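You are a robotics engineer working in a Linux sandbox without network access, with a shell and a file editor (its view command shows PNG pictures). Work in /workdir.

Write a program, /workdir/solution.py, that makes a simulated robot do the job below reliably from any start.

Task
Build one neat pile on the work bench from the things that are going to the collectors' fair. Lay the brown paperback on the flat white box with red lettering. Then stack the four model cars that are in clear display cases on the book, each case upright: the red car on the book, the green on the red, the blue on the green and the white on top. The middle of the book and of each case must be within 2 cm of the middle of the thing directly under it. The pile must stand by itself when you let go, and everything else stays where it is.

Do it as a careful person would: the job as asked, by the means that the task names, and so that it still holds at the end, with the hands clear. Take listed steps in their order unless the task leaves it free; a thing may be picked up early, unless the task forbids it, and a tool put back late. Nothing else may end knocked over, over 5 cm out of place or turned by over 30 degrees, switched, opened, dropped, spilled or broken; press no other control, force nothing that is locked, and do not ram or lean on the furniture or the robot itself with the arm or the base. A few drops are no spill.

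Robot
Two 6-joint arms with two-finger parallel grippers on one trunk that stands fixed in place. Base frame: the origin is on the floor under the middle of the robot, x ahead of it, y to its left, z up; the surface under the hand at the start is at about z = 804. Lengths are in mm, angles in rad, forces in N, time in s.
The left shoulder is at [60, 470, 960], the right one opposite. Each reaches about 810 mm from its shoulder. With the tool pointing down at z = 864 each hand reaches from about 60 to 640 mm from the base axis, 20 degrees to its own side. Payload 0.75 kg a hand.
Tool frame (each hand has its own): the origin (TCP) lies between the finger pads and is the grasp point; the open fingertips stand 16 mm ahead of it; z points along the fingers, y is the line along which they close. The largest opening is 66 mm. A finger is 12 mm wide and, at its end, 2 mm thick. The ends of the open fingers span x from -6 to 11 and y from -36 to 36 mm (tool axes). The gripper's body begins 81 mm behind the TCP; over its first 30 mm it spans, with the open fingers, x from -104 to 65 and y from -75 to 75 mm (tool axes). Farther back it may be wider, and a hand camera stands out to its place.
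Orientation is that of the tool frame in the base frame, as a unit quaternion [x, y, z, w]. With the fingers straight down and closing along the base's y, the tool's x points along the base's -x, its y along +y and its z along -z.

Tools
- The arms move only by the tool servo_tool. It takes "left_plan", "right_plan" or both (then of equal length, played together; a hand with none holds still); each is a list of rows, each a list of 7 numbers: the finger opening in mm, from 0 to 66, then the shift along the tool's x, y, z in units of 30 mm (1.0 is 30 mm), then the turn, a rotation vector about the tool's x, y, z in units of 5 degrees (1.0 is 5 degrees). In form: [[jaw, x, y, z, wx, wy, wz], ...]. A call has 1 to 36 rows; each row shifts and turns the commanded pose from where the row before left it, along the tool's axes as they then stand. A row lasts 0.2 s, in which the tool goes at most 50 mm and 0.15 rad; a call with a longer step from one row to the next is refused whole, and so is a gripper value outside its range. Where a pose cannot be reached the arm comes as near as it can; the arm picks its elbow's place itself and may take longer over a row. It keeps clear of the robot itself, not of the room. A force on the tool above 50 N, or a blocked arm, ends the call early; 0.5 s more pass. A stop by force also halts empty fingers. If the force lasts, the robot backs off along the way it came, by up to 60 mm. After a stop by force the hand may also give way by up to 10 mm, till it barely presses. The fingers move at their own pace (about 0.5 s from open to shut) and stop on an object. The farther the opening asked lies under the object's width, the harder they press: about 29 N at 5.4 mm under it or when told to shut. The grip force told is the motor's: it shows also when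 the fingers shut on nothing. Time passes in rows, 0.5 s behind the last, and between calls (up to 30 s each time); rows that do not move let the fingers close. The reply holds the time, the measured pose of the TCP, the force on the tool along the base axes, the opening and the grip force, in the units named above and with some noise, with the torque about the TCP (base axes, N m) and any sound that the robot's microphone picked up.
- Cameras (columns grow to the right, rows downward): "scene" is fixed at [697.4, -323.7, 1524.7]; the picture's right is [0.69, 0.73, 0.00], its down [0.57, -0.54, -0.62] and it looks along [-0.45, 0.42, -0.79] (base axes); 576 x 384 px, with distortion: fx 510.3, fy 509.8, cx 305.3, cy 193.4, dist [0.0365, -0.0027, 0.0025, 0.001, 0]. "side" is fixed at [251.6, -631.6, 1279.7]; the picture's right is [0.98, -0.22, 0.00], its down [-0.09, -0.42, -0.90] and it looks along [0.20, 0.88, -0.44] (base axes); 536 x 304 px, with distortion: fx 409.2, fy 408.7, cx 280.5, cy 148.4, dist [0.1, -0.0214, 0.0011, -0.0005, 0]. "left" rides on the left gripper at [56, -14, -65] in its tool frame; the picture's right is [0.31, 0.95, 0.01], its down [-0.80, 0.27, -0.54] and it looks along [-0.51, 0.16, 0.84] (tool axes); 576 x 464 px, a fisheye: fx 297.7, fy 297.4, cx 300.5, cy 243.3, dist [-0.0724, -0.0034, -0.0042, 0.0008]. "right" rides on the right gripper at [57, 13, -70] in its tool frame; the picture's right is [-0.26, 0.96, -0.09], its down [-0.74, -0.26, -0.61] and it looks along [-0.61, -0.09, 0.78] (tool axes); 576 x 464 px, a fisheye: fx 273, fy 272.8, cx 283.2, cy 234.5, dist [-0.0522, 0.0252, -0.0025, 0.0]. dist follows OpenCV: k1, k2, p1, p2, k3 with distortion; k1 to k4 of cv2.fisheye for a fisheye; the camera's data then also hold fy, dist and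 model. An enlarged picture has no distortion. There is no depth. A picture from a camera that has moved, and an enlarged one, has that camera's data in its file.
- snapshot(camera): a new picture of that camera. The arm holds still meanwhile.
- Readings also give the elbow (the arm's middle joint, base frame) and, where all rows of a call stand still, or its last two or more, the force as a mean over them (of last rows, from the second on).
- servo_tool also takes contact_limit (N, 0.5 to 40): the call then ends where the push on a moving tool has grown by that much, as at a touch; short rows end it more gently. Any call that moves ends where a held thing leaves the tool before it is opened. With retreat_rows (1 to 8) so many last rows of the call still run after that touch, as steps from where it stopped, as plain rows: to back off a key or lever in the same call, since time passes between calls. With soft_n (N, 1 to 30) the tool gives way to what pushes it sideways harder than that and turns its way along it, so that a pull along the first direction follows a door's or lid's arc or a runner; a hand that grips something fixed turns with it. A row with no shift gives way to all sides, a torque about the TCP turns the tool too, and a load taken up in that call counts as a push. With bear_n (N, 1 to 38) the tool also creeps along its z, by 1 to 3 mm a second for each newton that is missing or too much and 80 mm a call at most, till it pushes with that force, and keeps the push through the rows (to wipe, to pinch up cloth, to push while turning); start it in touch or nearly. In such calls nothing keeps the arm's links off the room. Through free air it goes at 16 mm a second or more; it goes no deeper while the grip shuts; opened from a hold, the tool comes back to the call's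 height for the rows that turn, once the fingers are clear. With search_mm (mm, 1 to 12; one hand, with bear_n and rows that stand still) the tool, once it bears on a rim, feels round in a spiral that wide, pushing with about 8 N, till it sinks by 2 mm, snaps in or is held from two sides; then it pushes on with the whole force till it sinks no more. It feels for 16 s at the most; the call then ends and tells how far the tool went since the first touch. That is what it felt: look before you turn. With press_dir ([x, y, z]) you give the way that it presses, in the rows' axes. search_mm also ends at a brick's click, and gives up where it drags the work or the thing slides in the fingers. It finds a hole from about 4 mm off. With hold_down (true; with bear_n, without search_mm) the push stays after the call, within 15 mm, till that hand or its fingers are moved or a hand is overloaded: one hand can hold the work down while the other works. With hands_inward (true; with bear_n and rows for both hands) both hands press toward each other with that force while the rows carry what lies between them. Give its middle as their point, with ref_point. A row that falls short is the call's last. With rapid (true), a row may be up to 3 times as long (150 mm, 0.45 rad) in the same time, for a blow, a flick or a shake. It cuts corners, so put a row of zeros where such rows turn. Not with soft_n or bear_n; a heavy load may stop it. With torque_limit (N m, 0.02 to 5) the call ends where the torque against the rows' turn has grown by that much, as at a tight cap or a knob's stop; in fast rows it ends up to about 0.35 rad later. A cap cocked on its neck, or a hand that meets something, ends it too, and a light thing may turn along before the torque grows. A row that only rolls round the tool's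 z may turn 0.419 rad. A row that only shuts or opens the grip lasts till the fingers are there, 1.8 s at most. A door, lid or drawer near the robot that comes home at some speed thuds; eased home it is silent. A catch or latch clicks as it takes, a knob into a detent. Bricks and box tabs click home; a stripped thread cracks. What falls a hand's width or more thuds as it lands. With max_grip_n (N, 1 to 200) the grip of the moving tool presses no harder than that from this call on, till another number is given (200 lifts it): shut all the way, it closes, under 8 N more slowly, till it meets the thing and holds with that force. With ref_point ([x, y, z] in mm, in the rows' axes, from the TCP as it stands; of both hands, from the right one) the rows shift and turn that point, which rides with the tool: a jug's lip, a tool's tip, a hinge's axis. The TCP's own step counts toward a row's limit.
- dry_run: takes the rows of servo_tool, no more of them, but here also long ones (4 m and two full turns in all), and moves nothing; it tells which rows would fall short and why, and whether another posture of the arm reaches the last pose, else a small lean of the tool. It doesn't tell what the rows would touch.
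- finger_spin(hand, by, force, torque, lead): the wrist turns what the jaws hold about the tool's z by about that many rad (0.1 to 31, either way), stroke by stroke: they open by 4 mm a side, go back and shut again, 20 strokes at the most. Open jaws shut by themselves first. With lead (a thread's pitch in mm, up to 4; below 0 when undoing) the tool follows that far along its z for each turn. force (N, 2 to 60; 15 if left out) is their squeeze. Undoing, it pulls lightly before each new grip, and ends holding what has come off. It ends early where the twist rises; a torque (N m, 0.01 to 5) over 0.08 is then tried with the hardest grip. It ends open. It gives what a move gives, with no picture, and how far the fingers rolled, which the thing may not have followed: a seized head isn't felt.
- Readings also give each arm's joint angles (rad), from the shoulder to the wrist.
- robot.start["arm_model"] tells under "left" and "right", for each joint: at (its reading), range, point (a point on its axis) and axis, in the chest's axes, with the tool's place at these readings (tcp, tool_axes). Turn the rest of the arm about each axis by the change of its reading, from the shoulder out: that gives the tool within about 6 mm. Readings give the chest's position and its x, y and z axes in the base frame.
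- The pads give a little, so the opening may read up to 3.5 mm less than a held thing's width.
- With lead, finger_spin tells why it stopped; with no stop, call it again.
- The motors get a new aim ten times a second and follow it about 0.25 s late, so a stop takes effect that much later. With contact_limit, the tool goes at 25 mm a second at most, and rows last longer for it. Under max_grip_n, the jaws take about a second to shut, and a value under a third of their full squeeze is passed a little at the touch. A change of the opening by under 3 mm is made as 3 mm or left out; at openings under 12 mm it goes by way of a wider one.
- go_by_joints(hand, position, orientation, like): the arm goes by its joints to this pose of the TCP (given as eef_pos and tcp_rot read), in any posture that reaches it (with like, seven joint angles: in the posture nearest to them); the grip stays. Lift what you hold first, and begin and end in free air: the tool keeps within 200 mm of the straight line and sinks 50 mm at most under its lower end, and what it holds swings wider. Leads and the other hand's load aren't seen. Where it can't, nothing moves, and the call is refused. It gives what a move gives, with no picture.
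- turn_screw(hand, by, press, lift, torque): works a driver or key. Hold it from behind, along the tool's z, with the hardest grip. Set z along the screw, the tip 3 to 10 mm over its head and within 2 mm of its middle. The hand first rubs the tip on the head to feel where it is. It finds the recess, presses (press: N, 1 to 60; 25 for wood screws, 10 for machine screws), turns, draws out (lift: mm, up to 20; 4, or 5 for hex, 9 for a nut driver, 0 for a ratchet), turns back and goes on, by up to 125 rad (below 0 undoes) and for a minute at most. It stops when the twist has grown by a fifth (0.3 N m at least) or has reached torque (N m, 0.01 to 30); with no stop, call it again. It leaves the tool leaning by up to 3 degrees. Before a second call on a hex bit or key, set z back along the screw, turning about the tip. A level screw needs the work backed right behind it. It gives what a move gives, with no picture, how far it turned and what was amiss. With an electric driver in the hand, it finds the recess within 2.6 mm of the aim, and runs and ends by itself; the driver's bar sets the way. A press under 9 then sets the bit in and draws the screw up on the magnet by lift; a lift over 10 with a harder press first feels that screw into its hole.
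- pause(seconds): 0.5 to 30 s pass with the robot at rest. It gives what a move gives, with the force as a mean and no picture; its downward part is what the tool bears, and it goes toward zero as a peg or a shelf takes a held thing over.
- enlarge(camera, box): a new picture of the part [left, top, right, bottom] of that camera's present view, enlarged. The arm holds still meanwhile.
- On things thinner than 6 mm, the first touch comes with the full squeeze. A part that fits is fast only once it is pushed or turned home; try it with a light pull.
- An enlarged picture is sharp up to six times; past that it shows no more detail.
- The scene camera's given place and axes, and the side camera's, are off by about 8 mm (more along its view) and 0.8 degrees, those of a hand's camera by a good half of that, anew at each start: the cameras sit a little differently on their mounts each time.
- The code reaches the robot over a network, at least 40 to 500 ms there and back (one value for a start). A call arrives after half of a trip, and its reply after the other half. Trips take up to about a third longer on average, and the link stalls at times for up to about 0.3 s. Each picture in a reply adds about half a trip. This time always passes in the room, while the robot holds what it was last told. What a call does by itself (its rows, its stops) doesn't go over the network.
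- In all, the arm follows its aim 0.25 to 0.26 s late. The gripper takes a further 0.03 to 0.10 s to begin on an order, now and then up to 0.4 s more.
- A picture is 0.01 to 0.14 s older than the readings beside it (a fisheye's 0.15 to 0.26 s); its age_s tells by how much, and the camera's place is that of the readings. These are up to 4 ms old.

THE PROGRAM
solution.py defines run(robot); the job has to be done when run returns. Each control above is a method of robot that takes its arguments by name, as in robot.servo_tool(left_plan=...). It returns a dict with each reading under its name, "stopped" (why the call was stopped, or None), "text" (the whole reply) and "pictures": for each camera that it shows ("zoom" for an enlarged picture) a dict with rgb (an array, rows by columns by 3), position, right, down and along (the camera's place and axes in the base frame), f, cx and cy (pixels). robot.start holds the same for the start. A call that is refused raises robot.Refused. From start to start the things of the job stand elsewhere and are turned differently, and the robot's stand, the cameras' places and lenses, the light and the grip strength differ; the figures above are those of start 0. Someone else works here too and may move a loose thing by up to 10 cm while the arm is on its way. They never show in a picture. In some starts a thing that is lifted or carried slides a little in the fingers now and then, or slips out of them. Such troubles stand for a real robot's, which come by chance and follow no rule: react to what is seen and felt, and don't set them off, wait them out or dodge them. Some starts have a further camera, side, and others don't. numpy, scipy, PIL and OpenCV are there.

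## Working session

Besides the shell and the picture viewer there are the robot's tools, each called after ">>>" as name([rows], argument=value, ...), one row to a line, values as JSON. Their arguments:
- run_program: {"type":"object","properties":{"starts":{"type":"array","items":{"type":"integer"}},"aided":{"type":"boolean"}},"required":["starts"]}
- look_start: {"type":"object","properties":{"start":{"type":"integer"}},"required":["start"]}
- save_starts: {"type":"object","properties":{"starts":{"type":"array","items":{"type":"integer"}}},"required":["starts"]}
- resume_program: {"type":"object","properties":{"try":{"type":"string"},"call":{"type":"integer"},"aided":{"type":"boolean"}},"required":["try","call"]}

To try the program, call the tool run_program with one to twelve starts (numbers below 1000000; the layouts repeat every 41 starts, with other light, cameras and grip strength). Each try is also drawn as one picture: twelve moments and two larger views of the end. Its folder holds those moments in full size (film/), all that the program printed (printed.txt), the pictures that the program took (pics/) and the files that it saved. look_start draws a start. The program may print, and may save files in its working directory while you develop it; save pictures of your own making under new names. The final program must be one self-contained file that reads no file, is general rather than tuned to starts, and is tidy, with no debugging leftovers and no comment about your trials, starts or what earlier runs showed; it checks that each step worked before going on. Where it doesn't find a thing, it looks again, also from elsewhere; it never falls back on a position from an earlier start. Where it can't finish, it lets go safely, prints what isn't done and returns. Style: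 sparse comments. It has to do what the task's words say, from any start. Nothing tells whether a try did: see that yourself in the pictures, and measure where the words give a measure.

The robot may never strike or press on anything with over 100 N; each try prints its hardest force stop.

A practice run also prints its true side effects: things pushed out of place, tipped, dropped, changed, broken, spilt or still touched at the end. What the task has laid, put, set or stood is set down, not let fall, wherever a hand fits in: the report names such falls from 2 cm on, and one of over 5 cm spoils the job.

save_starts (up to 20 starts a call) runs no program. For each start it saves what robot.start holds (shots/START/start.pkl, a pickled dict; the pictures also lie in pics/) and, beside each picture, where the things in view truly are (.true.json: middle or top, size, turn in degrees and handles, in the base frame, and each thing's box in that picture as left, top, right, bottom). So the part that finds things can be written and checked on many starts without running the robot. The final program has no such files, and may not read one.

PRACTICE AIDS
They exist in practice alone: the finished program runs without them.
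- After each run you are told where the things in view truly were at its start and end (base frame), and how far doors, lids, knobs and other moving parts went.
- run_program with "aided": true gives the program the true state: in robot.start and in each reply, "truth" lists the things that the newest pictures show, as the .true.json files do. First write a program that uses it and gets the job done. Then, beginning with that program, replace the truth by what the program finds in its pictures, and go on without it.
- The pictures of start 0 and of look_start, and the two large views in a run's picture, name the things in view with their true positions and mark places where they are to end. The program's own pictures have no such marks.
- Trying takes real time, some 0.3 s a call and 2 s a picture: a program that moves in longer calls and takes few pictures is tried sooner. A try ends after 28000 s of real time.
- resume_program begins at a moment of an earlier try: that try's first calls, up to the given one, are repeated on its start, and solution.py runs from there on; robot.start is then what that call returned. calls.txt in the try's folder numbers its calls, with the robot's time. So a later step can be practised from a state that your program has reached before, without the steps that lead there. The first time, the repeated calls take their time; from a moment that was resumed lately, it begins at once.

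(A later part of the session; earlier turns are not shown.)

```bash
cd /workdir && cat src/i_job.py
```

```text
# ---------------------------------------------------------------- the job

class Job:
    def __init__(self, robot):
        self.arms = [Arm(robot, hand) for hand in HANDS]
        self.eyes = Eyes(robot, self.arms)
        self.world, self.errand, self.pushes = None, None, 0

    @property
    def things(self):
        return self.world.things

    def travel(self, arm, posture):
        if np.abs(arm.joints - posture).max() < 0.05:
            return
        route = joint_route(self.world, arm, arm.joints, posture)
        if route is None:
            raise Retry(f"no free way for the {arm.hand} arm")
        arm.offset, arm.way_out = arm.calibrated.copy(), []
        for q in route:
            for part in np.linspace(arm.joints, q, int(np.abs(q - arm.joints).max() / 1.1) + 2)[1:]:
                arm.swing(part)

    def park(self, but=None):
        for arm in self.arms:
            if arm is not but and not arm.held:
                self.travel(arm, posture_at(arm, *PARK))

    def first_survey(self):
        views = self.eyes.first_survey()
        bench = Bench(views, self.eyes.map)
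        self.world = World(bench, find_things(views, bench, {}), views)

    def survey(self, twist):
        """Looks at the whole bench again, with the hands turned by twist and high enough to clear the pile."""
        self.park()
        views = self.eyes.scene_tiles()
        busy = [point for arm in self.arms if arm.held for point in (*arm.chain(arm.joints)[2], self.things[arm.held[0]].centre)]
        for arm in self.arms:
            for x, y, z, lean, roll in SURVEY if not arm.held else ():
                for rise in range(0, 161, 40):
                    q = posture_at(arm, x - rise / 4, y, z + rise, lean, roll + twist)
                    if (q is not None and all(np.linalg.norm((arm.chain(q)[0][:3, 3] - point)[:2]) > 330 for point in busy)
                            and self.world.gap(arm.chain(q)[0], hand_points(OPEN)) > 45 and joint_route(self.world, arm, arm.joints, q)):
                        self.travel(arm, q)
                        views.append(self.eyes.look(arm))
                        break
            self.park()
        held = {arm.held[0]: self.things[arm.held[0]] for arm in self.arms if arm.held}
        self.world = World(self.world.bench, {**find_things(views, self.world.bench, self.things), **held}, views)
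        dbg("survey", *[f"{n} {t.centre}" for n, t in self.things.items()])  # dbg

    def see(self, name, views, spread, needed=True):
        """Updates the thing's pose from the views; unless it is needed, it may be out of sight."""
        old, others = self.things[name], list(self.things.values())
        if not needed and sum(len(old.outline(view, others).points) for view in views) < 40:
            return old
        thing, share = track(old, views, spread, others)
        dbg_see(self, thing, views, share)  # dbg
        if share < (0.45 if needed else 0.3):
            raise Retry(f"the {name} is not where it should be")
        self.things[name] = thing
        return thing

    def check_hold(self, arm):
        """Brings the held thing's pose up to date, after feeling that it is still between the fingers."""
        name, grip = arm.held
        thing = self.things[name].at(arm.pose @ inverse(grip))
        if not -5 < arm.width - 2 * thing.half[np.argmax(np.abs(grip[:3, 1]))] < 4:
            raise Retry(f"the {name} is not properly held")
        self.things[name] = thing
        return thing

    def see_held(self, arm, views):
        """Finds how the thing now sits in the fingers."""
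        thing, tool = self.check_hold(arm), arm.pose
        turns = tool[:3, :3] * np.array([1, 8, 1] if thing.cased else [3, 8, 2]) * DEG
        spread = np.block([[tool[:3, :3] * [5, 1, 5], np.cross(turns.T, thing.centre - apply(tool, TIP)).T], [np.zeros((3, 3)), turns]])
        try:
            arm.held = thing.name, inverse(self.see(thing.name, views, spread).pose) @ tool
        except Retry:
            dbg("not seen in hand")  # dbg
            pass

    def feel_to(self, arm, goal, stages):
        """Goes to the goal in stages, and no farther than the first that the hand falls short of."""
        start = arm.pose
        way = unit(goal[:3, 3] - start[:3, 3])
        for share in stages:
            stage = between(start, goal, share)
            arm.move(stage, 6)
            dbg("feel", difference(arm.pose, stage)[:3])  # dbg
            if difference(arm.pose, stage)[:3] @ way > 6:
                raise Retry("the fingers met something")

    def approach(self, plan):
        """Brings the hand to the ready pose, following the thing by sight; returns the way's poses as they are now."""
        arm, thing = plan.arm, plan.way_in.thing
        poses = inverse(thing.pose) @ np.array(plan.way_in.poses)
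        free = 0.0 if thing.cased else 1.0
        self.park(but=arm)
        self.travel(arm, plan.posture)
        thing = self.see(thing.name, [self.eyes.look(arm)] + self.eyes.close_up(thing), spread_of(4, 0.3 + free, free, 3))
        arm.jaw, arm.way_out = plan.way_in.jaw, [arm.pose]
        arm.move(thing.pose @ poses[1], 15, 2.5)
        thing = self.see(thing.name, [self.eyes.look(arm)], spread_of(3, 0.3 + 2.5 * free, free, 2))
        if np.abs(thing.corners - plan.way_in.thing.corners).max() > 12:
            raise Retry(f"the {thing.name} has moved")
        arm.move(thing.pose @ poses[1], 6, 1.3)
        return thing.pose @ poses

    def pick(self, plan):
        arm, name = plan.arm, plan.way_in.thing.name
        hover, ready, inside, shut, raised = self.approach(plan)
        thing = self.things[name]
        arm.way_out = [ready, hover]
        self.feel_to(arm, inside, (0.6, 1))
        self.see(name, [self.eyes.look(arm)], spread_of(3, 1, 0.5, 2), needed=False)
        if thing.cased:
            arm.grip(0)
            arm.held = name, inverse(self.things[name].pose) @ arm.pose
            self.check_hold(arm)
        else:
            arm.follow([between(inside, shut, t) for t in np.linspace(0.1, 1, 8)], np.linspace(60, 10, 8))
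            arm.grip(0)
            arm.held = name, plan.grip
        dbg("grip", arm.width)  # dbg
        self.errand, arm.way_out = plan, [raised]
        arm.move(raised, 9)
        dbg("lifted", arm.width)  # dbg
        self.see_held(arm, [self.eyes.look(arm)] + self.eyes.close_up(self.check_hold(arm)))

    def push(self, plan):
        arm = plan.arm
        hover, ready, end, out, away = self.approach(plan)
        book = self.things["book"]
        self.pushes += book.bottom > self.world.bench.level + 10
        arm.way_out = [ready, hover]
        self.feel_to(arm, end, np.linspace(0, 1, int(np.linalg.norm(difference(ready, end)[:3]) / 30) + 2)[1:])
        book = self.things["book"] = book.at(shifted(book.pose, plan.way_down.thing.centre - plan.way_in.thing.centre))
        arm.way_out = [out, away]
        arm.move(out, 6)
        arm.move(away, 15)
        arm.way_out = []
        views = [self.eyes.look(arm)] + self.eyes.close_up(book)
        self.see("book", views, spread_of(6, 1, 0.5, 4))
        self.see("box", views, spread_of(4, 0.3, 0, 2), needed=False)

    def carry(self, arm, legs):
        poses = through([arm.pose] + legs, 2)
        steps = np.linspace(0, 1, int(len(poses) / 7) + 3)[1:]
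        arm.follow([poses[int(round(t * (len(poses) - 1)))] for t in steps * steps * (3 - 2 * steps)])

    def places_for(self, thing):
        """(goals, support) for the held thing, from the planned place down to any that will do."""
        planned, count = self.errand.way_down.thing, pile_count(self.things)
        if planned.bottom < self.world.bench.level + 10:
            yield [(0, planned.pose)], None
        elif count >= PILE.index(thing.name):
            support = self.things[PILE[PILE.index(thing.name) - 1]]
            yield [(0, resting_on(thing, support, yaw_of(support.pose) + self.turn))], support
            yield pile_goals(self.world, self.arms, thing, support), support
        if thing.cased:
            yield bench_goals(self.world, self.arms, thing), None

    def deliver(self, arm):
        thing, world = self.check_hold(arm), self.world.having(slack=1)
        for goals, support in self.places_for(thing):
            for way in all_ways_down(world, [arm], thing, arm.held[1], goals, support):
                legs = route_down(world, arm, arm.joints, arm.held[1], way)
                if legs:
                    start, arm.way_out = arm.pose, []
                    self.carry(arm, legs)
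                    arm.way_out = legs[::-1] + [start]
                    return self.set_down(arm, way, support)
        raise GiveUp(f"there is no place for the {thing.name}")

    def set_down(self, arm, way, support):
        name, goal = way.thing.name, way.thing.pose
        views = [self.eyes.look(arm)] + self.eyes.close_up(support or way.thing, self.check_hold(arm))
        self.see_held(arm, views)
        if support:
            support = self.see(support.name, views, spread_of(3, 0.5, 0, 2), needed=False)
            goal = resting_on(way.thing, support, yaw_of(goal))
        ways = all_ways_down(self.world.having(slack=2), [arm], way.thing, arm.held[1], [(0, goal)], support)
        if not ways:
            raise Retry(f"the {name} cannot be set down as it sits in the fingers")
        _, down, released, out, away = ways[0].poses
        arm.retrim()
        arm.move(shifted(down, 10 * UP), 8, 1.5)
        arm.move(shifted(down, -3 * UP), 3)
        dbg("down", difference(down, arm.pose)[:3])  # dbg
        if way.thing.cased:
            arm.grip(OPEN)
        else:
            arm.follow([between(down, released, t) for t in np.linspace(0.1, 1, 10)], np.linspace(26, OPEN, 10))
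            arm.move(released, 4, 1.5)
        arm.held, arm.way_out, self.things[name] = None, [out, away], ways[0].thing
        arm.move(out, 7)
        arm.move(away, 15)
        arm.way_out = []
        views = [self.eyes.look(arm)] + self.eyes.close_up(support or way.thing, way.thing)
        self.see(name, views, spread_of(5, 1.5, 0.5, 4))
        if support:
            self.see(support.name, views, spread_of(3, 0.3, 0, 2), needed=False)

    def back_off(self):
        for arm in self.arms:
            try:
                if arm.held:
                    self.check_hold(arm)
            except Retry:
                arm.held = None
            try:
                if not arm.held and arm.jaw < 15:
                    arm.grip(OPEN)
                for pose in arm.way_out:
                    arm.move(pose, 12)
                if arm.held:
                    self.check_hold(arm)
            except Retry as trouble:
                dbg("back off:", trouble)  # dbg
                pass
            arm.way_out = []

    def step(self):
        """Does the next thing that has to be done; returns whether the pile is finished."""
        missing = [name for name in PILE if name not in self.things]
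        if missing:
            raise Retry("not found: " + ", ".join(missing))
        for arm in self.arms:
            if arm.held:
                self.deliver(arm)
                return False
        if pile_count(self.things) == len(PILE):
            self.park()
            views = self.eyes.close_up(*self.things.values())
            for name in PILE[1:]:
                self.see(name, views, spread_of(2, 0.5, 0, 2), needed=False)
            return pile_count(self.things) == len(PILE)
        plan = next_plan(self.world, self.arms, self.pushes < 3)
        dbg_plan(plan)  # dbg
        if plan is None:
            raise Retry(f"no way to move the {PILE[pile_count(self.things)]}")
        if plan.grip is None:
            self.push(plan)
        else:
            self.turn = yaw_of(plan.way_down.thing.pose) - yaw_of(self.things[PILE[pile_count(self.things) - 1]].pose)
            self.pick(plan)
        return False

    def work(self):
        self.first_survey()
        troubles, stale = 0, False
        for _ in range(80):
            try:
                if stale:
                    self.survey((0, 25, -25)[troubles % 3])
                stale = False
                if self.step():
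                    return
            except Retry as trouble:
                dbg("RETRY", trouble)  # dbg
                print(trouble)  # dbg
                troubles, stale = troubles + 1, True
                self.back_off()
                if troubles > 4:
                    raise GiveUp(str(trouble)) from None


def run(robot):
    try:
        Job(robot).work()
    except (Retry, GiveUp) as trouble:
        print("Not done:", trouble)
```

```bash
cd /workdir && cat src/d_arm.py src/f_world.py
```

```text
# ---------------------------------------------------------------- arms

OPEN = 66.0


def between(a, b, share):
    return nudged(a, difference(a, b) * share)


def line(a, b, step):
    """Poses from a (left out) to b, eased at both ends and at most step mm apart."""
    gap = difference(a, b)
    count = int(np.ceil(1.5 * max(np.linalg.norm(gap[:3]), 260 * np.linalg.norm(gap[3:]), 1e-3) / step))
    return [nudged(a, gap * t * t * (3 - 2 * t)) for t in np.arange(1, count + 1) / count]


class Arm:
    """One arm. Its poses are those of the true fingers: the read joint angles plus calibrated offsets."""

    def __init__(self, robot, hand):
        self.robot, self.hand = robot, hand
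        model = robot.start["arm_model"][hand]
        point = np.array(model["point"])
        self.sign = np.sign(model["axis"][0][2])
        self.shoulder = point[1] + robot.start["chest position"]
        self.links = np.linalg.norm([point[3] - point[1], point[5] - point[3], model["tcp"] - point[5]], axis=1)
        upper = (point[3] - point[1]) @ rz(self.sign * model["at"][0])
        self.bend = np.arctan2(upper[0], upper[2]) - model["at"][1]
        self.limits = np.delete(model["range"], 2, 0).T + [[0.1], [-0.1]]
        self.reach = self.links[0] + self.links[1] - 7
        self.offset, self.calibrated = np.zeros(6), np.zeros(6)
        self.side, self.trim = np.zeros(6), np.zeros(6)
        self.jaw, self.held, self.mount, self.way_out = OPEN, None, None, []
        self.take(robot.start)
        self.aim = self.chain(self.read)[0]

    def take(self, reply):
        self.reading = frame(Rotation.from_quat(reply[self.hand + "_tcp_rot"]).as_matrix(), reply[self.hand + "_eef_pos"])
        self.read = np.delete(reply[self.hand + "_joint angles"], 2)
        self.read += self.joint_step(self.read, difference(self.chain(self.read)[0], self.reading), 200)
        self.width = reply[self.hand + "_gripper_width"]
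        self.stopped = reply.get("stopped")

    @property
    def joints(self):
        return self.read + self.offset

    @property
    def pose(self):
        return self.chain(self.joints)[0]

    def chain(self, q):
        """The tool's pose, and each joint's axis and a point on it."""
        waist = rz(self.sign * q[0])
        elbow = self.shoulder + (waist @ ry(q[1] + self.bend))[:, 2] * self.links[0]
        fore = waist @ ry(q[1] + q[2])
        wrist = elbow + fore[:, 2] * self.links[1]
        rolled = fore @ rz(self.sign * q[3])
        rot = rolled @ ry(q[4]) @ rz(self.sign * q[5])
        axes = np.array([self.sign * UP, waist[:, 1], waist[:, 1], self.sign * fore[:, 2], rolled[:, 1], self.sign * rot[:, 2]])
        points = np.array([self.shoulder, self.shoulder, elbow, wrist, wrist, wrist])
        return frame(rot, wrist + rot[:, 2] * self.links[2]), axes, points

    def joint_step(self, q, gap, damping):
        pose, axes, points = self.chain(q)
        jac = np.c_[np.cross(axes, pose[:3, 3] - points), 200 * axes]
        return np.linalg.solve(jac @ jac.T + damping ** 2 * np.eye(6), jac @ np.r_[gap[:3], 200 * gap[3:]])

    def postures(self, pose):
        """The joint angles, well inside their limits, that put the tool at the pose."""
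        upper, fore, hand = self.links
        wrist = pose[:3, 3] - pose[:3, 2] * hand - self.shoulder
        span = np.linalg.norm(wrist)
        if not 180 < span < self.reach:
            return []
        waist, slope = np.arctan2(wrist[1], wrist[0]), np.arccos(wrist[2] / span)
        first = slope - np.arccos((upper ** 2 + span ** 2 - fore ** 2) / (2 * upper * span)) - self.bend
        second = slope + np.arccos((fore ** 2 + span ** 2 - upper ** 2) / (2 * fore * span))
        rot = (rz(waist) @ ry(second)).T @ pose[:3, :3]
        both = (np.array([self.sign * waist, first, second - first, self.sign * np.arctan2(s * rot[1, 2], s * rot[0, 2]),
                          s * np.arccos(np.clip(rot[2, 2], -1, 1)), self.sign * np.arctan2(s * rot[2, 1], -s * rot[2, 0])])
                for s in (1, -1))
        return [q for q in both if np.all((q > self.limits[0]) & (q < self.limits[1]))]

    def trace(self, q, poses):
        """The joint angles along the poses, or None where the arm cannot follow them smoothly."""
        path = []
        for pose in poses:
            near = [p for p in self.postures(pose) if np.abs(p - q).max() < 0.45]
            if not near:
                return None
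            q = near[0]
            path.append(q)
        return path

    def lag(self, q, side):
        """How far the motors' aim has to lie beyond the joints to overcome weight and friction."""
        pose, axes, points = self.chain(q)
        out = np.cross(axes[1], UP)
        elbow = (points[3] - points[2]) @ out / 300 + 0.147 * pose[:3, 2] @ out
        shoulder = elbow + 1.23 * (points[2] - points[1]) @ out / 300
        weight = np.r_[0, -0.0147 * shoulder, -0.0049 * elbow, 0.0058 * axes[3:] @ np.cross(pose[:3, 2], UP)]
        return weight + side * np.r_[0.0027, 0.0064 + 0.008 * abs(shoulder), 0.0011 + 0.0068 * abs(elbow), [0.0028] * 3]

    def aim_for(self, q, last):
        share = np.minimum(np.abs(q - last) / 0.0015, 1)
        self.side += (np.sign(q - last) - self.side) * share
        q = q - self.offset
        return self.chain(q + self.lag(q, self.side) + self.trim)[0]

    def call(self, control, **arguments):
        try:
            self.take(control(**arguments))
        except self.robot.Refused as refusal:
            self.stopped = str(refusal)
        if self.stopped:
            self.aim = self.chain(self.read + self.lag(self.read, self.side))[0]
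            raise Retry(f"the {self.hand} arm stopped: {self.stopped}")

    def play(self, aims, jaws):
        rows = []
        for aim, jaw in zip(aims, jaws):
            gap = difference(self.aim, aim)
            count = int(max(np.linalg.norm(gap[:3]) / 45, np.linalg.norm(gap[3:]) / 0.14)) + 1
            for _ in range(count):
                step = inverse(self.aim) @ nudged(self.aim, gap / count)
                rows.append([float(jaw), *(step[:3, 3] / 30), *(log_rot(step[:3, :3]) / (5 * DEG))])
                self.aim = nudged(self.aim, gap / count)
        self.jaw = jaws[-1]
        for part in np.array_split(rows, (len(rows) + 35) // 36):
            self.call(self.robot.servo_tool, **{self.hand + "_plan": part.tolist()})

    def follow(self, poses, jaws=None):
        path = self.trace(self.joints, poses)
        if path is None:
            raise Retry(f"the {self.hand} arm cannot follow its path")
        aims = [self.aim_for(q, last) for q, last in zip(path, [self.joints] + path)]
        self.play(aims, [self.jaw] * len(aims) if jaws is None else jaws)

    def retrim(self):
        """In free air, takes what the lag's model missed into account from now on."""
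        asked = self.read + self.lag(self.read, self.side) + self.trim
        self.trim = np.clip(self.trim + self.joint_step(asked, difference(self.chain(asked)[0], self.aim), 20), -0.03, 0.03)

    def move(self, goal, step=20, within=None):
        """Goes straight to the goal; with within, corrects until it is that near."""
        self.follow(line(self.pose, goal, step))
        for _ in range(3 if within else 0):
            self.retrim()
            gap = difference(self.pose, goal)
            if np.linalg.norm(np.r_[gap[:3], 80 * gap[3:]]) < within:
                break
            self.follow([goal])

    def swing(self, q):
        """Goes to the posture by the joints."""
        self.trim = np.zeros(6)
        aim = self.aim_for(q, self.joints)
        self.call(self.robot.go_by_joints, hand=self.hand, position=aim[:3, 3].tolist(),
                  orientation=Rotation.from_matrix(aim[:3, :3]).as_quat().tolist(), like=np.insert(q - self.offset, 2, 0).tolist())
        self.aim = aim

    def grip(self, jaw):
        self.play([self.aim] * 2, [jaw] * 2)


# ---------------------------------------------------------------- the hand's shape, in tool axes

def finger_outline(width):
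    edges = []
    for s in (1, -1):
        tip, outer, back, ridge, root = (np.array([x, s * (width / 2 + y), z]) for x, y, z in (
            (9.87, 0, 16.2), (9.87, 2.1, 16.2), (0.12, 0, 16.2), (18.1, 18.9, -23.9), (-18, 4.9, -35.5)))
        edges += [(outer, ridge, np.array([-1.0, -s, 0])), (tip, back, -UP), (back, root, np.array([1.0, s, 0]))]
    return Outline(edges, 1.5, 1.0)


def finger_sections(width, s, hollow=0.0):
    """The corners of a finger's cross-sections from the tip to the root, where its inner face lies back by hollow."""
    return np.array([[(x, s * (width / 2 + y), z) for x, y in ((low, inner), (high, inner), (high, outer), (low, outer))]
                     for z, low, high, inner, outer in ((16.2, -1, 11, 0, 2.5), (-40, -24, 23, hollow, 27),
                                                        (-55, -30, 26, hollow, 27), (-81, -18, 18, hollow, 27))])


def fit_mount(view, width):
    """The hand camera's pose against the fingers that it sees (the view is in tool axes), and its covariance."""
    ridges, shift = finger_outline(width), np.zeros(3)
    ridges.keep(ridges.edge % 3 == 0)
    for span, step, blur in ((18, 3, 5), (4, 1, 2)):
        grid = shift + np.array(list(itertools.product(np.arange(-span, span + 1, step), repeat=3)))
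        shift = grid[np.argmax(edge_merit(view, ridges, np.array([frame(pos=-g) for g in grid]), True, blur))]
    outline, delta, sigma = finger_outline(width), np.r_[shift, 0, 0, 0], np.repeat([5, 0.45 * DEG], 3)
    for reach in (14, 8, 5, 3, 3):
        view.pose = nudged(view.given, delta)
        pixels, normals = outline.in_picture(view, np.eye(4))
        offsets, weights = nearest_edges(view, pixels, normals, reach, True)

        def residuals(x):
            miss = np.sum((view.project(outline.points, nudged(view.given, x)) - pixels) * normals, 1) - offsets
            return miss * weights, x / sigma

        delta, cov = least_squares(residuals, delta, sigma)
    return nudged(view.given, delta), cov


def calibrate(scene, level, arms, mount_covs, sights):
    """Fits the scene camera's pose, the bench's height, the joint offsets and the mounts to the grain that
    the hands saw. sights holds (arm, read joints, ties, the scene camera's rays to the same spots)."""
    each = np.r_[np.array([1.0, 0.5, 0.5, 2.5, 2.0, 3.5]) * DEG, np.ones(6)]
    sigma = np.r_[[8] * 3, [0.8 * DEG] * 3, 8, each, each]
    roots = [np.linalg.cholesky(cov + np.diag(np.repeat([0.3, 0.02 * DEG], 3) ** 2)) for cov in mount_covs]

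    def of_arm(x, arm):
        i = arms.index(arm)
        part = x[7 + 12 * i:19 + 12 * i]
        return part[:6], nudged(arm.mount, roots[i] @ part[6:])

    def residuals(x):
        errors = []
        for arm, read, ties, rays in sights:
            offset, mount = of_arm(x, arm)
            spots = on_level(nudged(scene, x[:6]), rays, level + x[6])
            errors.append(0.4 * tie_errors(arm.chain(read + offset)[0] @ mount, ties, level + x[6], spots))
        return np.concatenate(errors), x / sigma

    x, _ = least_squares(residuals, np.zeros(len(sigma)), sigma, 25)
    for arm in arms:
        arm.calibrated, arm.mount = of_arm(x, arm)
        arm.offset = arm.calibrated.copy()
    return nudged(scene, x[:6]), level + x[6]


# ---------------------------------------------------------------- room to move

CLUTTER_HEIGHT = 57.0
PLATE_FRONT, PLATE_TOP = 150.0, 836.0
HAND_BLOCKS = (((-23, -75, -108), (21, 75, -81)), ((21, -16, -118), (65, 16, -92)), ((40, -26, -92), (66, 26, -58)),
               ((-36, -26, -150), (26, 26, -108)), ((-104, -26, -150), (-36, 26, -106)), ((-32, -32, -232), (32, 32, -150)))


@functools.lru_cache(maxsize=None)
def hand_points(jaw):
    """Points on the hand's surface, each with the room that it needs."""
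    parts = [skin(np.subtract(high, low) / 2, 16) + np.add(high, low) / 2 for low, high in HAND_BLOCKS]
    for s in (1, -1):
        sections = finger_sections(jaw, s)
        sections = np.concatenate([sections, (sections + np.roll(sections, 1, 1)) / 2], 1)
        parts += [np.linspace(a, b, n, endpoint=False).reshape(-1, 3) for a, b, n in zip(sections, sections[1:], (12, 2, 3))]
    points = np.concatenate(parts)
    return np.c_[points, np.interp(-points[:, 2], (10, 81, 200), (1.5, 6, 10))]


def load_points(thing, grip, room):
    """The same for a held thing; grip is the tool's pose in the thing's axes."""
    points = apply(inverse(grip), skin(thing.half, 16))
    return np.c_[points, np.full(len(points), room)]


def above(across, height):
    """Distance from a block, given the distance from its footprint and the height over its top."""
    return np.hypot(np.maximum(across, 0), np.maximum(height, 0)) + np.minimum(np.maximum(across, height), 0)


class World:
    """The things of the job, and the rest as blocks wherever the bench's bare wood was not seen."""

    def __init__(self, bench, things, views):
        self.bench, self.things = bench, things
        self.bare = self.seen = self.lids = 0
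        self.slack = 0.0
        self.note(views)

    def note(self, views):
        grid = bench_grid(self.bench.level, 2)
        points, shape = grid.reshape(-1, 3), grid.shape[:2]
        book, under, beside = self.things.get("book"), 0, np.full(len(points), np.inf)
        if book:
            under = ((book.centre - points) @ book.pose[:3, 2] - book.half[2]) / max(book.pose[2, 2], 0.1)
            beside = book.distance(points + under[:, None] * UP)
        for view in views:
            pixels, ray = view.project(points), points - view.eye
            span = np.linalg.norm(ray, axis=1)
            good = view.sees(pixels) & (view.focal[0] / span > 0.5) & (-ray[:, 2] / span > 0.3)
            for thing in self.things.values():
                if not thing.cased or thing.top > self.bench.level + 60:
                    good &= ~thing.hides(view.eye, points)
            light, red, _ = view.sample(pixels, view.tint).T
            shadow = (beside < 25) & (light < -0.15) & (np.abs(red - 0.22) < 0.22)
            self.bare, self.seen = self.bare + (good & (shadow | (view.sample(pixels, view.wood) > 0))), self.seen + good

        def stray_black(view):
            image = blackness(view)
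            for known in self.things.values():
                cv2.fillConvexPoly(image, cv2.convexHull(np.round(view.project(known.corners)).astype(np.int32)), 0)
            return image

        lids = ndimage.binary_opening(blend(views, grid + 44 * UP, stray_black)[..., 0] > 0.3, np.ones((7, 7))).ravel()
        self.lids = self.lids | (lids & (len(views) > 8))
        for thing in self.things.values():
            self.bare[thing.distance(points + 6 * UP) < 5] += 100
        taken = (self.lids > 0) | (self.bare < np.maximum(np.clip(self.seen // 2, 1, 2), 0.36 * self.seen))
        height = np.where(taken & (self.bench.inset(points) > 6 + 70 * self.lids), CLUTTER_HEIGHT, 0)
        hidden = (beside < 4) & (self.seen == 0)
        height = np.where(beside < 4, np.minimum(height, under * ((under > 8) & ~hidden)), height)
        blocked = ndimage.binary_opening(height.reshape(shape) > 0, np.ones((4, 4)))
        patches = ndimage.label(ndimage.binary_dilation(blocked, iterations=3))[0] * blocked
        blocked &= (np.bincount(patches.ravel()) > 65)[patches]
        outside, nearest = ndimage.distance_transform_edt(~blocked, 2, return_indices=True)
        self.across = np.where(blocked, 1 - ndimage.distance_transform_edt(blocked, 2), outside - 1)
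        self.height = height.reshape(shape)[tuple(nearest)] + self.bench.level
        self.hidden = ndimage.distance_transform_edt(hidden.reshape(shape), 2)

    def having(self, *things, without=(), slack=0.0):
        """A variant of this world; with slack 1 the margins that a plan keeps in reserve are given up."""
        other = copy.copy(self)
        other.slack = slack
        other.things = {t.name: t for t in (*self.things.values(), *things) if t.name not in without}
        return other

    def cells(self, points):
        cells = np.clip((points[..., :2] - BENCH_CORNER) / 2 + 0.5, 0, np.subtract(self.across.shape, 1)).astype(int)
        return cells[..., 0], cells[..., 1]

    def doubt(self, points):
        """How deep the points reach into the part under the book that no picture showed."""
        return self.hidden[self.cells(points)].max()

    def clearance(self, points, without=()):
        z, cells = points[..., 2], self.cells(points)
        room = [above(self.across[cells], z - self.height[cells]), above(-self.bench.inset(points) - 8, z - self.bench.level),
                above(points[..., 0] - PLATE_FRONT, z - PLATE_TOP)]
        return np.min(room + [thing.distance(points) for name, thing in self.things.items() if name not in without], 0)

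    def gap(self, poses, points, without=()):
        """The least room to spare for the tool's points over the poses."""
        poses = np.reshape(poses, (-1, 4, 4))
        placed = points[:, :3] @ poses[:, :3, :3].transpose(0, 2, 1) + poses[:, None, :3, 3]
        return (self.clearance(placed, without) - points[:, 3]).min() + 3 * self.slack


def arm_gap(world, arm, q):
    """The hand's room to spare from its own arm and the robot's post, and the forearm's from the things."""
    pose, _, (shoulder, _, elbow, wrist, _, _) = arm.chain(q)
    points = apply(pose, hand_points(OPEN)[:, :3][hand_points(OPEN)[:, 2] > -151][::3])
    room = [world.clearance(np.linspace(wrist, elbow, 10)).min() - 52]
    for a, b, radius in ((elbow, wrist + 40 * unit(elbow - wrist), 30), (shoulder, elbow, 60),
                         (shoulder - 130 * UP, shoulder, 110), (800 * UP, 1600 * UP, 80)):
        share = np.clip((points - a) @ (b - a) / np.sum((b - a) ** 2), 0, 1)
        room.append(np.linalg.norm(points - a - share[:, None] * (b - a), axis=1).min() - radius)
    return min(room) + 8 * world.slack


def end_posture(world, arm, q, poses):
    """The posture after going straight through the poses, or None if that comes too near to the arm's limits."""
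    path, spare = arm.trace(q, poses[:1] + through(poses)), 1 - world.slack
    if path is None or np.abs(path)[:, 4].min() < 0.08 + 0.12 * spare:
        return None
    if np.any((path < arm.limits[0] + 0.1 * spare) | (path > arm.limits[1] - 0.1 * spare)):
        return None
    if max(np.linalg.norm(apply(pose, -arm.links[2] * UP) - arm.shoulder) for pose in poses) > arm.reach - 9 * spare:
        return None
    return path[-1] if all(arm_gap(world, arm, q) > 0 for q in path[::2] + path[-1:]) else None


def through(poses, step=25):
    """Evenly spaced poses along straight legs, the first left out."""
    out = []
    for a, b in zip(poses, poses[1:]):
        gap = difference(a, b)
        count = int(max(np.linalg.norm(gap[:3]), 200 * np.linalg.norm(gap[3:])) / step) + 1
        out += [nudged(a, gap * t) for t in np.arange(1, count + 1) / count]
    return out


def joint_route(world, arm, start, goal):
    """Postures by which the empty hand gets to the goal well clear of everything, or None."""
    points = hand_points(OPEN)

    def room(a, b):
        path = np.linspace(a, b, int(np.abs(a - b).max() / 0.08) + 2)
        if min(arm_gap(world, arm, q) for q in path[1:]) < -9:
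            return -np.inf
        return world.gap([arm.chain(q)[0] for q in path], points)

    wanted = min(25, room(start, start) - 3, room(goal, goal) - 3)
    if room(start, goal) > wanted:
        return [goal]
    rng = np.random.default_rng(0)
    vias = start + (goal - start) * rng.random((300, 1)) + rng.normal(size=(300, 6)) * [0.25, 0.25, 0.25, 0.5, 0.5, 0.5]
    vias = np.clip(vias - [0, 0.25, 0, 0, 0, 0], *arm.limits)
    for via in sorted(vias, key=lambda q: np.linalg.norm(q - start) + np.linalg.norm(q - goal)):
        if abs(via[4]) > 0.2 and arm.postures(arm.chain(via)[0]) and min(room(start, via), room(via, goal)) > wanted:
            return [via, goal]
    return None


def carry_route(world, arm, q, goal, points):
    """Straight legs from the posture to the goal that keep the load clear, or None."""
    start = arm.chain(q)[0]
    top = max(start[2, 3], goal[2, 3])
    for lift, early, pull in itertools.product((0, 35, 70), (0.35, 0.0), (0, 60)):
        legs = [start]
        for share in (early, 1 - early):
            via = between(start, goal, share)
            inward = unit(arm.shoulder - via[:3, 3]) * [1, 1, 0]
            legs.append(shifted(via, (top + lift - via[2, 3]) * UP + pull * inward))
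        legs.append(goal)
        if end_posture(world, arm, q, legs) is not None and world.gap(through(legs), points) > 0:
            return legs[1:]
    return None
```

```bash
cd /workdir && cat src/e_things.py src/h_eyes.py
```

```text
# ---------------------------------------------------------------- things

class Thing:
    """A cuboid of the job: x is its length and z its top's normal. The edges that show best are those of its slab."""

    def __init__(self, name, pose):
        self.name, self.pose, self.cased = name, pose, name in CARS
        size, slab, rise = {"box": ((120, 90, 30), (120, 90, 26), 0), "book": ((178, 112, 22), (178, 110.5, 21), 0)}.get(
            name, ((102, 50, 47), (101.3, 49.5, 5.5), -19.3))
        self.half, self.slab, self.rise = np.array(size) / 2, np.array(slab) / 2, rise

    def at(self, pose):
        other = copy.copy(self)
        other.pose = pose
        return other

    @property
    def centre(self):
        return self.pose[:3, 3]

    @property
    def top(self):
        return self.centre[2] + np.abs(self.pose[2, :3]) @ self.half

    @property
    def bottom(self):
        return 2 * self.centre[2] - self.top

    @property
    def level(self):
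        return self.pose[2, 2] > np.cos(4 * DEG)

    @property
    def corners(self):
        return apply(self.pose, CORNERS * self.half)

    @property
    def surface(self):
        return apply(self.pose, skin(self.half, 10))

    def distance(self, points):
        """Signed distance of the points from the thing."""
        out = np.abs((points - self.centre) @ self.pose[:3, :3]) - self.half
        return np.linalg.norm(np.maximum(out, 0), axis=-1) + np.minimum(out.max(-1), 0)

    def hides(self, eye, points):
        a, b = ((p - self.centre) @ self.pose[:3, :3] for p in (eye, points))
        ends = (np.array([-self.half, self.half])[:, None] - a) / np.where(np.abs(b - a) < 1e-6, 1e-6, b - a)
        return np.maximum(ends.min(0).max(1), 0) < np.minimum(ends.max(0).min(1), 0.99)

    def solids(self):
        """The parts that cannot be seen through: the slab and the car on it."""
        slab, car = self.at(self.pose @ frame(pos=self.rise * UP)), self.at(self.pose @ frame(pos=-4 * UP))
        slab.half, car.half = self.slab + 0.5, np.array([38, 15, 12])
        return [slab, car] if self.cased else [slab]

    def outline(self, view, others=(), spacing=4):
        """The slab's edges that the view can show."""
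        middle = self.rise * UP
        eye, edges = apply(inverse(self.pose), view.eye) - middle, []
        for a in range(3):
            b, c = (a + 1) % 3, (a + 2) % 3
            for s, t in itertools.product((-1, 1), repeat=2):
                facing = int(s * eye[b] > self.slab[b]) + int(t * eye[c] > self.slab[c])
                if facing == 1 or (facing == 2 and a != 2 and not self.cased):
                    spot, along = np.zeros(3), np.eye(3)[a] * self.slab[a]
                    spot[b], spot[c] = s * self.slab[b], t * self.slab[c]
                    edges.append((middle + spot - along, middle + spot + along, -spot))
        outline = Outline(edges, spacing, 2.5)
        points = apply(self.pose, outline.points)
        shown = view.sees(view.project(points))
        for solid in self.solids()[1:] + [s for other in others if other.name != self.name for s in other.solids()]:
            shown &= ~solid.hides(view.eye, points)
        return outline.keep(shown)


def sharpness(view, point):
    """Pixels to a millimetre at the point."""
    return view.focal[0] / np.linalg.norm(view.eye - point)


def spread_of(shift, rise, tilt, turn):
    return np.diag([shift, shift, rise, tilt * DEG, tilt * DEG, turn * DEG])


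def fit_edges(thing, views, spread, others=(), reaches=(6, 4, 2.5, 1.5), resize=0.0):
    """Draws the thing onto the edges in the views, within the spread (columns: ways it may move).
    Returns the fitted thing and the share of its outline that then lies on an edge."""
    views = [v for v in views if sharpness(v, thing.centre) > 0.55]
    count = spread.shape[1]
    x, fitted, share = np.zeros(count + 2), thing, 0.0
    for reach in reaches:
        found = []
        for view in views:
            outline = fitted.outline(view, others)
            if len(outline.points) > 8:
                pixels, normals = outline.in_picture(view, fitted.pose)
                scale = sharpness(view, fitted.centre)
                offsets, weights = nearest_edges(view, pixels, normals, int(np.clip(reach * scale, 2, 24)), thing.cased)
                found.append((view, outline.points / np.r_[1 + resize * x[count:], 1], pixels + normals * offsets[:, None],
                              normals / max(1, scale * 0.7), weights))
        if sum((weights > 0).sum() for *_, weights in found) < 15:
            return thing, 0.0

        def misses(x):
            pose, size = nudged(thing.pose, spread @ x[:count]), np.r_[1 + resize * x[count:], 1]
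            return np.concatenate([np.sum((view.project(apply(pose, points * size)) - pixels) * normals, 1)
                                   for view, points, pixels, normals, _ in found])

        weights = np.concatenate([weights for *_, weights in found])
        x, _ = least_squares(lambda x: (misses(x) * weights * 6 / (1.5 + reach), 2 * x), x, np.ones(len(x)), 4)
        fitted, size = thing.at(nudged(thing.pose, spread @ x[:count])), np.r_[1 + resize * x[count:], 1]
        fitted.half, fitted.slab = thing.half * size, thing.slab * size
        share = np.mean((np.abs(misses(x)) < 1.2) & (weights > 0))
    return fitted, share


def evolve(merit, count, rng, rounds=14, size=1500):
    """Looks for the best of merit(x) with x about normally distributed."""
    tries = rng.normal(size=(3 * size, count))
    for width in np.geomspace(0.3, 0.01, rounds):
        best = tries[np.argsort(-merit(tries))[:size // 15]]
        mixed = best[rng.integers(len(best), size=(3, size))]
        tries = np.r_[best, mixed[0] + 0.7 * (mixed[1] - mixed[2]) * rng.random((size, 1))
                      + width * rng.normal(size=(size, count)) * rng.random((size, 1))]
    return best[0]


def all_nudged(pose, deltas):
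    poses = np.tile(pose, (len(deltas), 1, 1))
    poses[:, :3, :3] = Rotation.from_rotvec(deltas[:, 3:]).as_matrix() @ pose[:3, :3]
    poses[:, :3, 3] += deltas[:, :3]
    return poses


def track(thing, views, spread, others=()):
    """Like fit_edges, for a thing that may lie well away from where it is thought to be."""
    outlines = [(view, thing.outline(view, others, 6)) for view in views]
    outlines = [(view, outline) for view, outline in outlines if len(outline.points) > 5]
    count = sum(len(outline.points) for _, outline in outlines)
    near = fit_edges(thing, views, spread, others, (4, 2.5, 1.5))
    if not count or near[1] > 0.75:
        return near

    def merit(tries):
        poses = np.r_[[thing.pose], all_nudged(thing.pose, tries @ spread.T)]
        edges = sum(edge_merit(view, outline, poses, thing.cased, np.clip(sharpness(view, thing.centre), 1.2, 3.0))
                    for view, outline in outlines)
        return edges[1:] / count - 0.004 * (tries ** 2).sum(1)

    found = thing.at(nudged(thing.pose, spread @ evolve(merit, spread.shape[1], np.random.default_rng(0), 9, 500)))
    far = fit_edges(found, views, spread, others, (3, 2, 1.5))
    return far if far[1] > near[1] + 0.1 else near


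# ---------------------------------------------------------------- finding things in many views

def colours(view):
    return view.tint * [1, 2, 2]


def blackness(view):
    return ramp(-view.tint[..., 0], 0.4, 1.0)


def whiteness(view):
    return ramp(-view.tint[..., 2] / view.tone[2], 0.25, 0.7) * ramp(view.tint[..., 0], -0.14, 0.06)


def redness(view):
    return ramp(view.tint[..., 1], 0.12, 0.35) * ramp(-view.tint[..., 2] / view.tone[2], 0.1, 0.5)


def brownness(view):
    light, red, yellow = view.tint.transpose(2, 0, 1)
    return ramp(red - 0.25 * light - 0.5 * yellow, 0.05, 0.2) * (np.abs(red - 0.2) < 0.26) * (np.abs(light + 0.47) < 0.45)


def paints(view):
    """How much each pixel has of the cars' four colours."""
    light, red, yellow = view.tint.transpose(2, 0, 1)
    red, yellow = red + 0.75 * view.tone[1], yellow + 0.85 * view.tone[2]
    return np.dstack([ramp(red, 0.35, 0.6) * (yellow < 0.4), ramp(-red, 0.1, 0.25) * ramp(yellow, 0.1, 0.25),
                      ramp(-yellow, 0.12, 0.3) * (red < 0.1), 0.7 * whiteness(view) * (np.hypot(red, yellow) < 0.22)])


def blend(views, points, feature):
    """The feature's mean over the views at the points; near and steep views count most."""
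    total, weights = 0, 0.02
    for view in views:
        if feature not in view.features:
            view.features[feature] = np.atleast_3d(feature(view)).astype(np.float32)
        image, pixels, ray = view.features[feature], view.project(points), points - view.eye
        span = np.linalg.norm(ray, axis=-1)
        weight = view.sees(pixels) * np.minimum(view.focal[0] / span, 1.2) * (0.1 + (ray[..., 2] / span) ** 2)
        total = total + view.sample(pixels, image) * weight[..., None]
        weights = weights + weight[..., None]
    return total / weights


class Bench:
    """The bench's top: its height and its near edge."""

    def __init__(self, views, grain_map):
        self.level = grain_map.level
        along = np.arange(-400.0, 400, 8)
        lines = np.array(list(itertools.product(np.arange(170.0, 360, 2), np.arange(-0.26, 0.26, 0.004))))
        cells = np.stack(np.broadcast_arrays(lines[:, :1] + lines[:, 1:] * along, along)) - BENCH_CORNER[:, None, None]
        wood = np.cumsum(grain_map.agreement() - 0.6, 0)
        merit = -0.02 * ndimage.map_coordinates(wood, cells, order=1).mean(1)
        image = blend(views, bench_grid(self.level, 2) - [40, 0, 0], colours)
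        step = np.clip(image[2:] - image[:-2], -0.1, 0.1).transpose(2, 0, 1) * 10
        merit += np.linalg.norm([ndimage.map_coordinates(s, (cells + [[[38]], [[0]]]) / 2, order=1).mean(1) for s in step], axis=0)
        self.edge, self.slant = lines[np.argmax(merit)]

    def inset(self, points):
        """How far the points lie behind the near edge."""
        return (points[..., 0] - self.edge - self.slant * points[..., 1]) / np.hypot(1, self.slant)

    def work_zone(self, step):
        grid = bench_grid(self.level, step)
        return (self.inset(grid) > 10) & (grid[..., 0] < 720) & (np.abs(grid[..., 1] - 20) < 490)


def rectangles(image, zone, half, rim, count):
    """The likeliest bright rectangles in a picture of the bench at 2 mm a pixel: (contrast, x, y, yaw)."""
    reach = int(np.hypot(*half) / 2) + 5
    grid = np.stack(np.mgrid[-reach:reach + 1, -reach:reach + 1], -1) * 2.0
    yaws, scores = np.arange(0, np.pi, 4 * DEG), []
    for yaw in yaws:
        out = (np.abs(grid @ rz(yaw)[:2, :2]) - half).max(-1)
        inner, outer = ramp(-out, -1, 1) * ramp(out, -rim - 1, -rim + 1), ramp(out, 0, 2) * ramp(-out, -7, -5)
        scores.append(cv2.filter2D(image.astype(np.float32), -1, inner / inner.sum() - outer / outer.sum()))
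    best, which, found = np.max(scores, 0) * zone, np.argmax(scores, 0), []
    for _ in range(count):
        i, j = np.unravel_index(np.argmax(best), best.shape)
        found.append((best[i, j], *(BENCH_CORNER + [2 * i, 2 * j]), yaws[which[i, j]]))
        cv2.circle(best, (int(j), int(i)), int(half[1] * 0.75), -1.0, -1)
    return found


def paint_of(case, views):
    return blend(views, apply(case.pose, lattice((32, 8, 0), 4) - 2 * UP), paints).mean(0)


def find_cases(views, bench, others, height):
    """The cases that stand upright at that height, by their cars' colours."""
    dark, found = blend(views, bench_grid(height + 4, 2), blackness)[..., 0], {}
    for contrast, x, y, yaw in rectangles(dark, bench.work_zone(2), np.array([50.5, 24.8]), 6, 10):
        case = Thing(CARS[0], frame(rz(yaw), (x, y, height + 23.5)))
        shown = [v for v in views if not any(o.hides(v.eye, case.centre[None])[0] for o in others if not o.cased)]
        paint = paint_of(case, shown or views)
        case.name = CARS[np.argmax(paint)]
        case, share = fit_edges(case, views, spread_of(4, 0.3, 0, 4), others, resize=0.02)
        case.merit = contrast * share * min(paint.max(), 0.3)
        if contrast > 0.1 and share > 0.4 and paint.max() > 0.08 and case.merit > getattr(found.get(case.name), "merit", 0):
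            found[case.name] = case
    return found


def find_box(views, bench, others):
    white = blend(views, bench_grid(bench.level + 30, 2), whiteness)[..., 0]
    for contrast, x, y, yaw in rectangles(white, bench.work_zone(2), np.array([60, 45]), 14, 3):
        box = Thing("box", frame(rz(yaw), (x, y, bench.level + 15)))
        box, share = fit_edges(box, views, spread_of(4, 0.7, 0, 4), others, resize=0.02)
        letters = blend(views, apply(box.pose, lattice((36, 14, 0), 1.5) + box.half[2] * UP), redness).mean()
        if contrast > 0.25 and share > 0.4 and letters > 0.015:
            return box
    return None


def find_book(views, bench):
    """Searches the space over the bench for the brown cover, which may lie tilted."""
    step, heights, level = 4, np.arange(14, 135, 6), bench.level
    brown = np.dstack([blend(views, bench_grid(level + h, step), brownness)[..., 0] for h in heights])
    mass = ndimage.uniform_filter(brown * bench.work_zone(step)[..., None], (20, 20, 1), mode="constant").max(2)
    cover = Thing("book", np.eye(4))
    half = cover.slab * [1, 1, 0]
    rim = np.array([p for p in lattice(half, 11) if np.any(np.abs(p[:2]) > half[:2] - 1)])
    outward = np.sign(rim) * (np.abs(rim) > half - 1)
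    probes = np.r_[rim - 5 * outward, rim * 0.6, rim + 5 * outward]
    signs = np.repeat([1, 0.5, -1], len(rim)) / len(rim)
    spread, rng, best = np.diag([25, 25, 22, 20 * DEG, 20 * DEG, 35 * DEG]), np.random.default_rng(0), (None, 0.4)
    for _ in range(3):
        i, j = np.unravel_index(np.argmax(mass), mass.shape)
        mass[max(i - 25, 0):i + 25, max(j - 25, 0):j + 25] = 0
        for yaw in (0, np.pi / 2):
            seed = frame(rz(yaw), (*(BENCH_CORNER + [step * i, step * j]), level + 60))

            def merit(tries):
                poses = all_nudged(seed, tries @ spread)
                points = probes @ poses[:, :3, :3].transpose(0, 2, 1) + poses[:, None, :3, 3]
                cells = (points - [*BENCH_CORNER, level + heights[0]]) / [step, step, 6]
                return ndimage.map_coordinates(brown, cells.transpose(2, 0, 1), order=1) @ signs

            pose = nudged(seed, spread @ evolve(merit, 6, rng, size=900))
            book, share = fit_edges(cover.at(pose @ frame(pos=-cover.slab[2] * UP)), views, spread_of(6, 8, 5, 4),
                                    reaches=(9, 6, 4, 2.5, 1.5), resize=0.02)
            if share > best[1] and blend(views, apply(book.pose, rim * 0.7 + cover.slab[2] * UP), brownness).mean() > 0.35:
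                best = book, share
        if best[1] > 0.55:
            break
    return best[0]


def find_things(views, bench, known):
    """The things of the job that the views show; known ones are looked for where they were, first."""
    things = {}
    for name, old in known.items():
        thing, share = fit_edges(old, views, spread_of(3, 1, 0.5, 2), known.values())
        if share > 0.5:
            things[name] = thing
    found = {"book": things.get("book") or find_book(views, bench)}
    found["box"] = things.get("box") or find_box(views, bench, [t for t in found.values() if t])
    things.update({name: thing for name, thing in found.items() if thing})
    if "box" not in things and "box" in known:
        box, share = track(known["box"], views, spread_of(12, 0.3, 0, 8), things.values())
        if share > 0.45:
            things["box"] = box
    for below in (None,) + PILE[:-1]:
        if set(CARS) - set(things) and (below is None or (below in things and things[below].level)):
            height = things[below].top if below else bench.level
            things = {**find_cases(views, bench, list(things.values()), height), **things}
    return things


# ---------------------------------------------------------------- looking

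# Left hand's places for a survey (x, y, z, lean, roll); the right hand's are their mirror images.
PARK = (250, 470, 1100, 0, 0)
SURVEY = ((370, 370, 1040, -10, 0), (490, 390, 1010, 15, 70), (590, 240, 1000, 30, 140), (440, 50, 1000, 35, -130),
          (340, 90, 1030, 10, -50), (300, 240, 1010, 0, -30))


def posture_at(arm, x, y, z, lean, roll):
    mirror = np.sign(arm.shoulder[1])
    spot = np.array([x, mirror * y, z])
    out = spot - arm.shoulder
    return next(iter(arm.postures(frame(tool_rot(np.arctan2(out[1], out[0]), lean * DEG, mirror * roll * DEG), spot))), None)


class Eyes:
    """Takes pictures and keeps the cameras, the arms and the bench's grain in one frame."""

    def __init__(self, robot, arms):
        self.robot, self.arms = robot, arms
        self.scene = View(robot.start["pictures"]["scene"], "scene")
        self.level, self.map = 802.0, None
        self.mount_covs = []
        for arm in arms:
            view = View(robot.start["pictures"][arm.hand], arm.hand)
            view.given = view.pose = inverse(arm.reading) @ view.given
            arm.mount, cov = fit_mount(view, arm.width)
            self.mount_covs.append(cov)

    def zoom(self, box):
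        view = View(self.robot.enlarge(camera="scene", box=[int(round(v)) for v in box])["pictures"]["zoom"], "scene")
        view.pose = self.scene.pose
        for arm in self.arms:
            points = arm.chain(arm.joints)[2]
            for a, b in ((points[0], points[2]), (points[2], points[3])):
                view.blank(np.r_[a + 45 * BALL, b + 45 * BALL], 2)
            for low, high in HAND_BLOCKS:
                view.blank(apply(arm.pose, np.where(CORNERS > 0, high, low) + 6 * CORNERS), 2)
            for s in (1, -1):
                view.blank(apply(arm.pose, finger_sections(arm.width, s).reshape(-1, 3)), 5)
        view.learn_wood(self.level)
        return view

    def scene_tiles(self):
        """Enlarged pictures that together cover the part of the bench within reach."""
        pixels = self.scene.project(bench_grid(self.level, 20)[2:-2, 3:-3].reshape(-1, 3))
        pixels = pixels[self.scene.sees(pixels)]
        size = np.array(self.scene.clear.shape[::-1])
        low, high = np.maximum(pixels.min(0) - 12, 0), np.minimum(pixels.max(0) + 12, size)
        counts = np.ceil((high - low) / size * 2.3).astype(int)
        tile = (high - low) / counts
        boxes = [np.r_[np.maximum(low + tile * ij - 6, 0), np.minimum(low + tile * np.add(ij, 1) + 6, size)]
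                 for ij in np.ndindex(*counts)]
        return [self.zoom(box) for box in boxes if np.all((pixels > box[:2]) & (pixels < box[2:]), 1).sum() > 12]

    def close_up(self, *things):
        """The scene camera's enlarged picture of the things as a list, empty if they are out of its view."""
        pixels = self.scene.project(np.concatenate([thing.corners for thing in things]))
        size = np.array(self.scene.clear.shape[::-1])
        middle, half = (pixels.max(0) + pixels.min(0)) / 2, np.maximum(np.ptp(pixels, axis=0) / 2 + 18, size / 8)
        low, high = np.maximum(middle - half, 0), np.minimum(middle + half, size)
        return [self.zoom(np.r_[low, high])] if np.all(high - low > 45) else []

    def hand_view(self, arm):
        arm.take(self.robot.pause(seconds=0.5))
        view = View(self.robot.snapshot(camera=arm.hand)["pictures"][arm.hand], arm.hand)
        view.pose = arm.pose @ arm.mount
        for s in (1, -1):
            sections = finger_sections(arm.width, s, 5.3)
            view.blank(apply(arm.pose, np.linspace(sections[:2], sections[1:3], 8).reshape(-1, 3)), 4)
        view.learn_wood(self.level)
        return view

    def look(self, arm):
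        """A picture from the hand; where it shows enough grain, the arm's pose is corrected by it."""
        view = self.hand_view(arm)
        if self.map.locate(view, (2.5, 0.6 * DEG)) is not None:
            for _ in range(2):
                arm.offset += arm.joint_step(arm.joints, difference(arm.pose, view.pose @ inverse(arm.mount)), 15)
        return view

    def first_survey(self):
        """Goes round the survey's places, calibrates everything and maps the grain."""
        for arm in self.arms:
            arm.swing(posture_at(arm, *PARK))
        tiles = self.scene_tiles()
        self.draw_map(tiles)
        views, sights = [], []
        for arm in self.arms:
            for place in SURVEY:
                arm.swing(posture_at(arm, *place))
                view = self.hand_view(arm)
                views.append((arm, arm.read, view))
                ties = self.map.locate(view, (12, 3 * DEG))
                if ties is not None:
                    sights.append((arm, arm.read, ties, unit((ties[1] - self.scene.eye) @ self.scene.pose[:3, :3])))
            arm.swing(posture_at(arm, *PARK))
        self.scene.pose, self.level = calibrate(self.scene.pose, self.level, self.arms, self.mount_covs, sights)
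        for view in tiles:
            view.pose = self.scene.pose
        self.draw_map(tiles)
        for arm, read, view in views:
            view.pose = arm.chain(read + arm.calibrated)[0] @ arm.mount
        for view in [view for _, _, view in views if self.map.locate(view, (1.5, 0.3 * DEG)) is not None]:
            self.map.add(view)
        return tiles + [view for _, _, view in views]

    def draw_map(self, views):
        self.map = GrainMap(self.level)
        for view in views:
            self.map.add(view)
```

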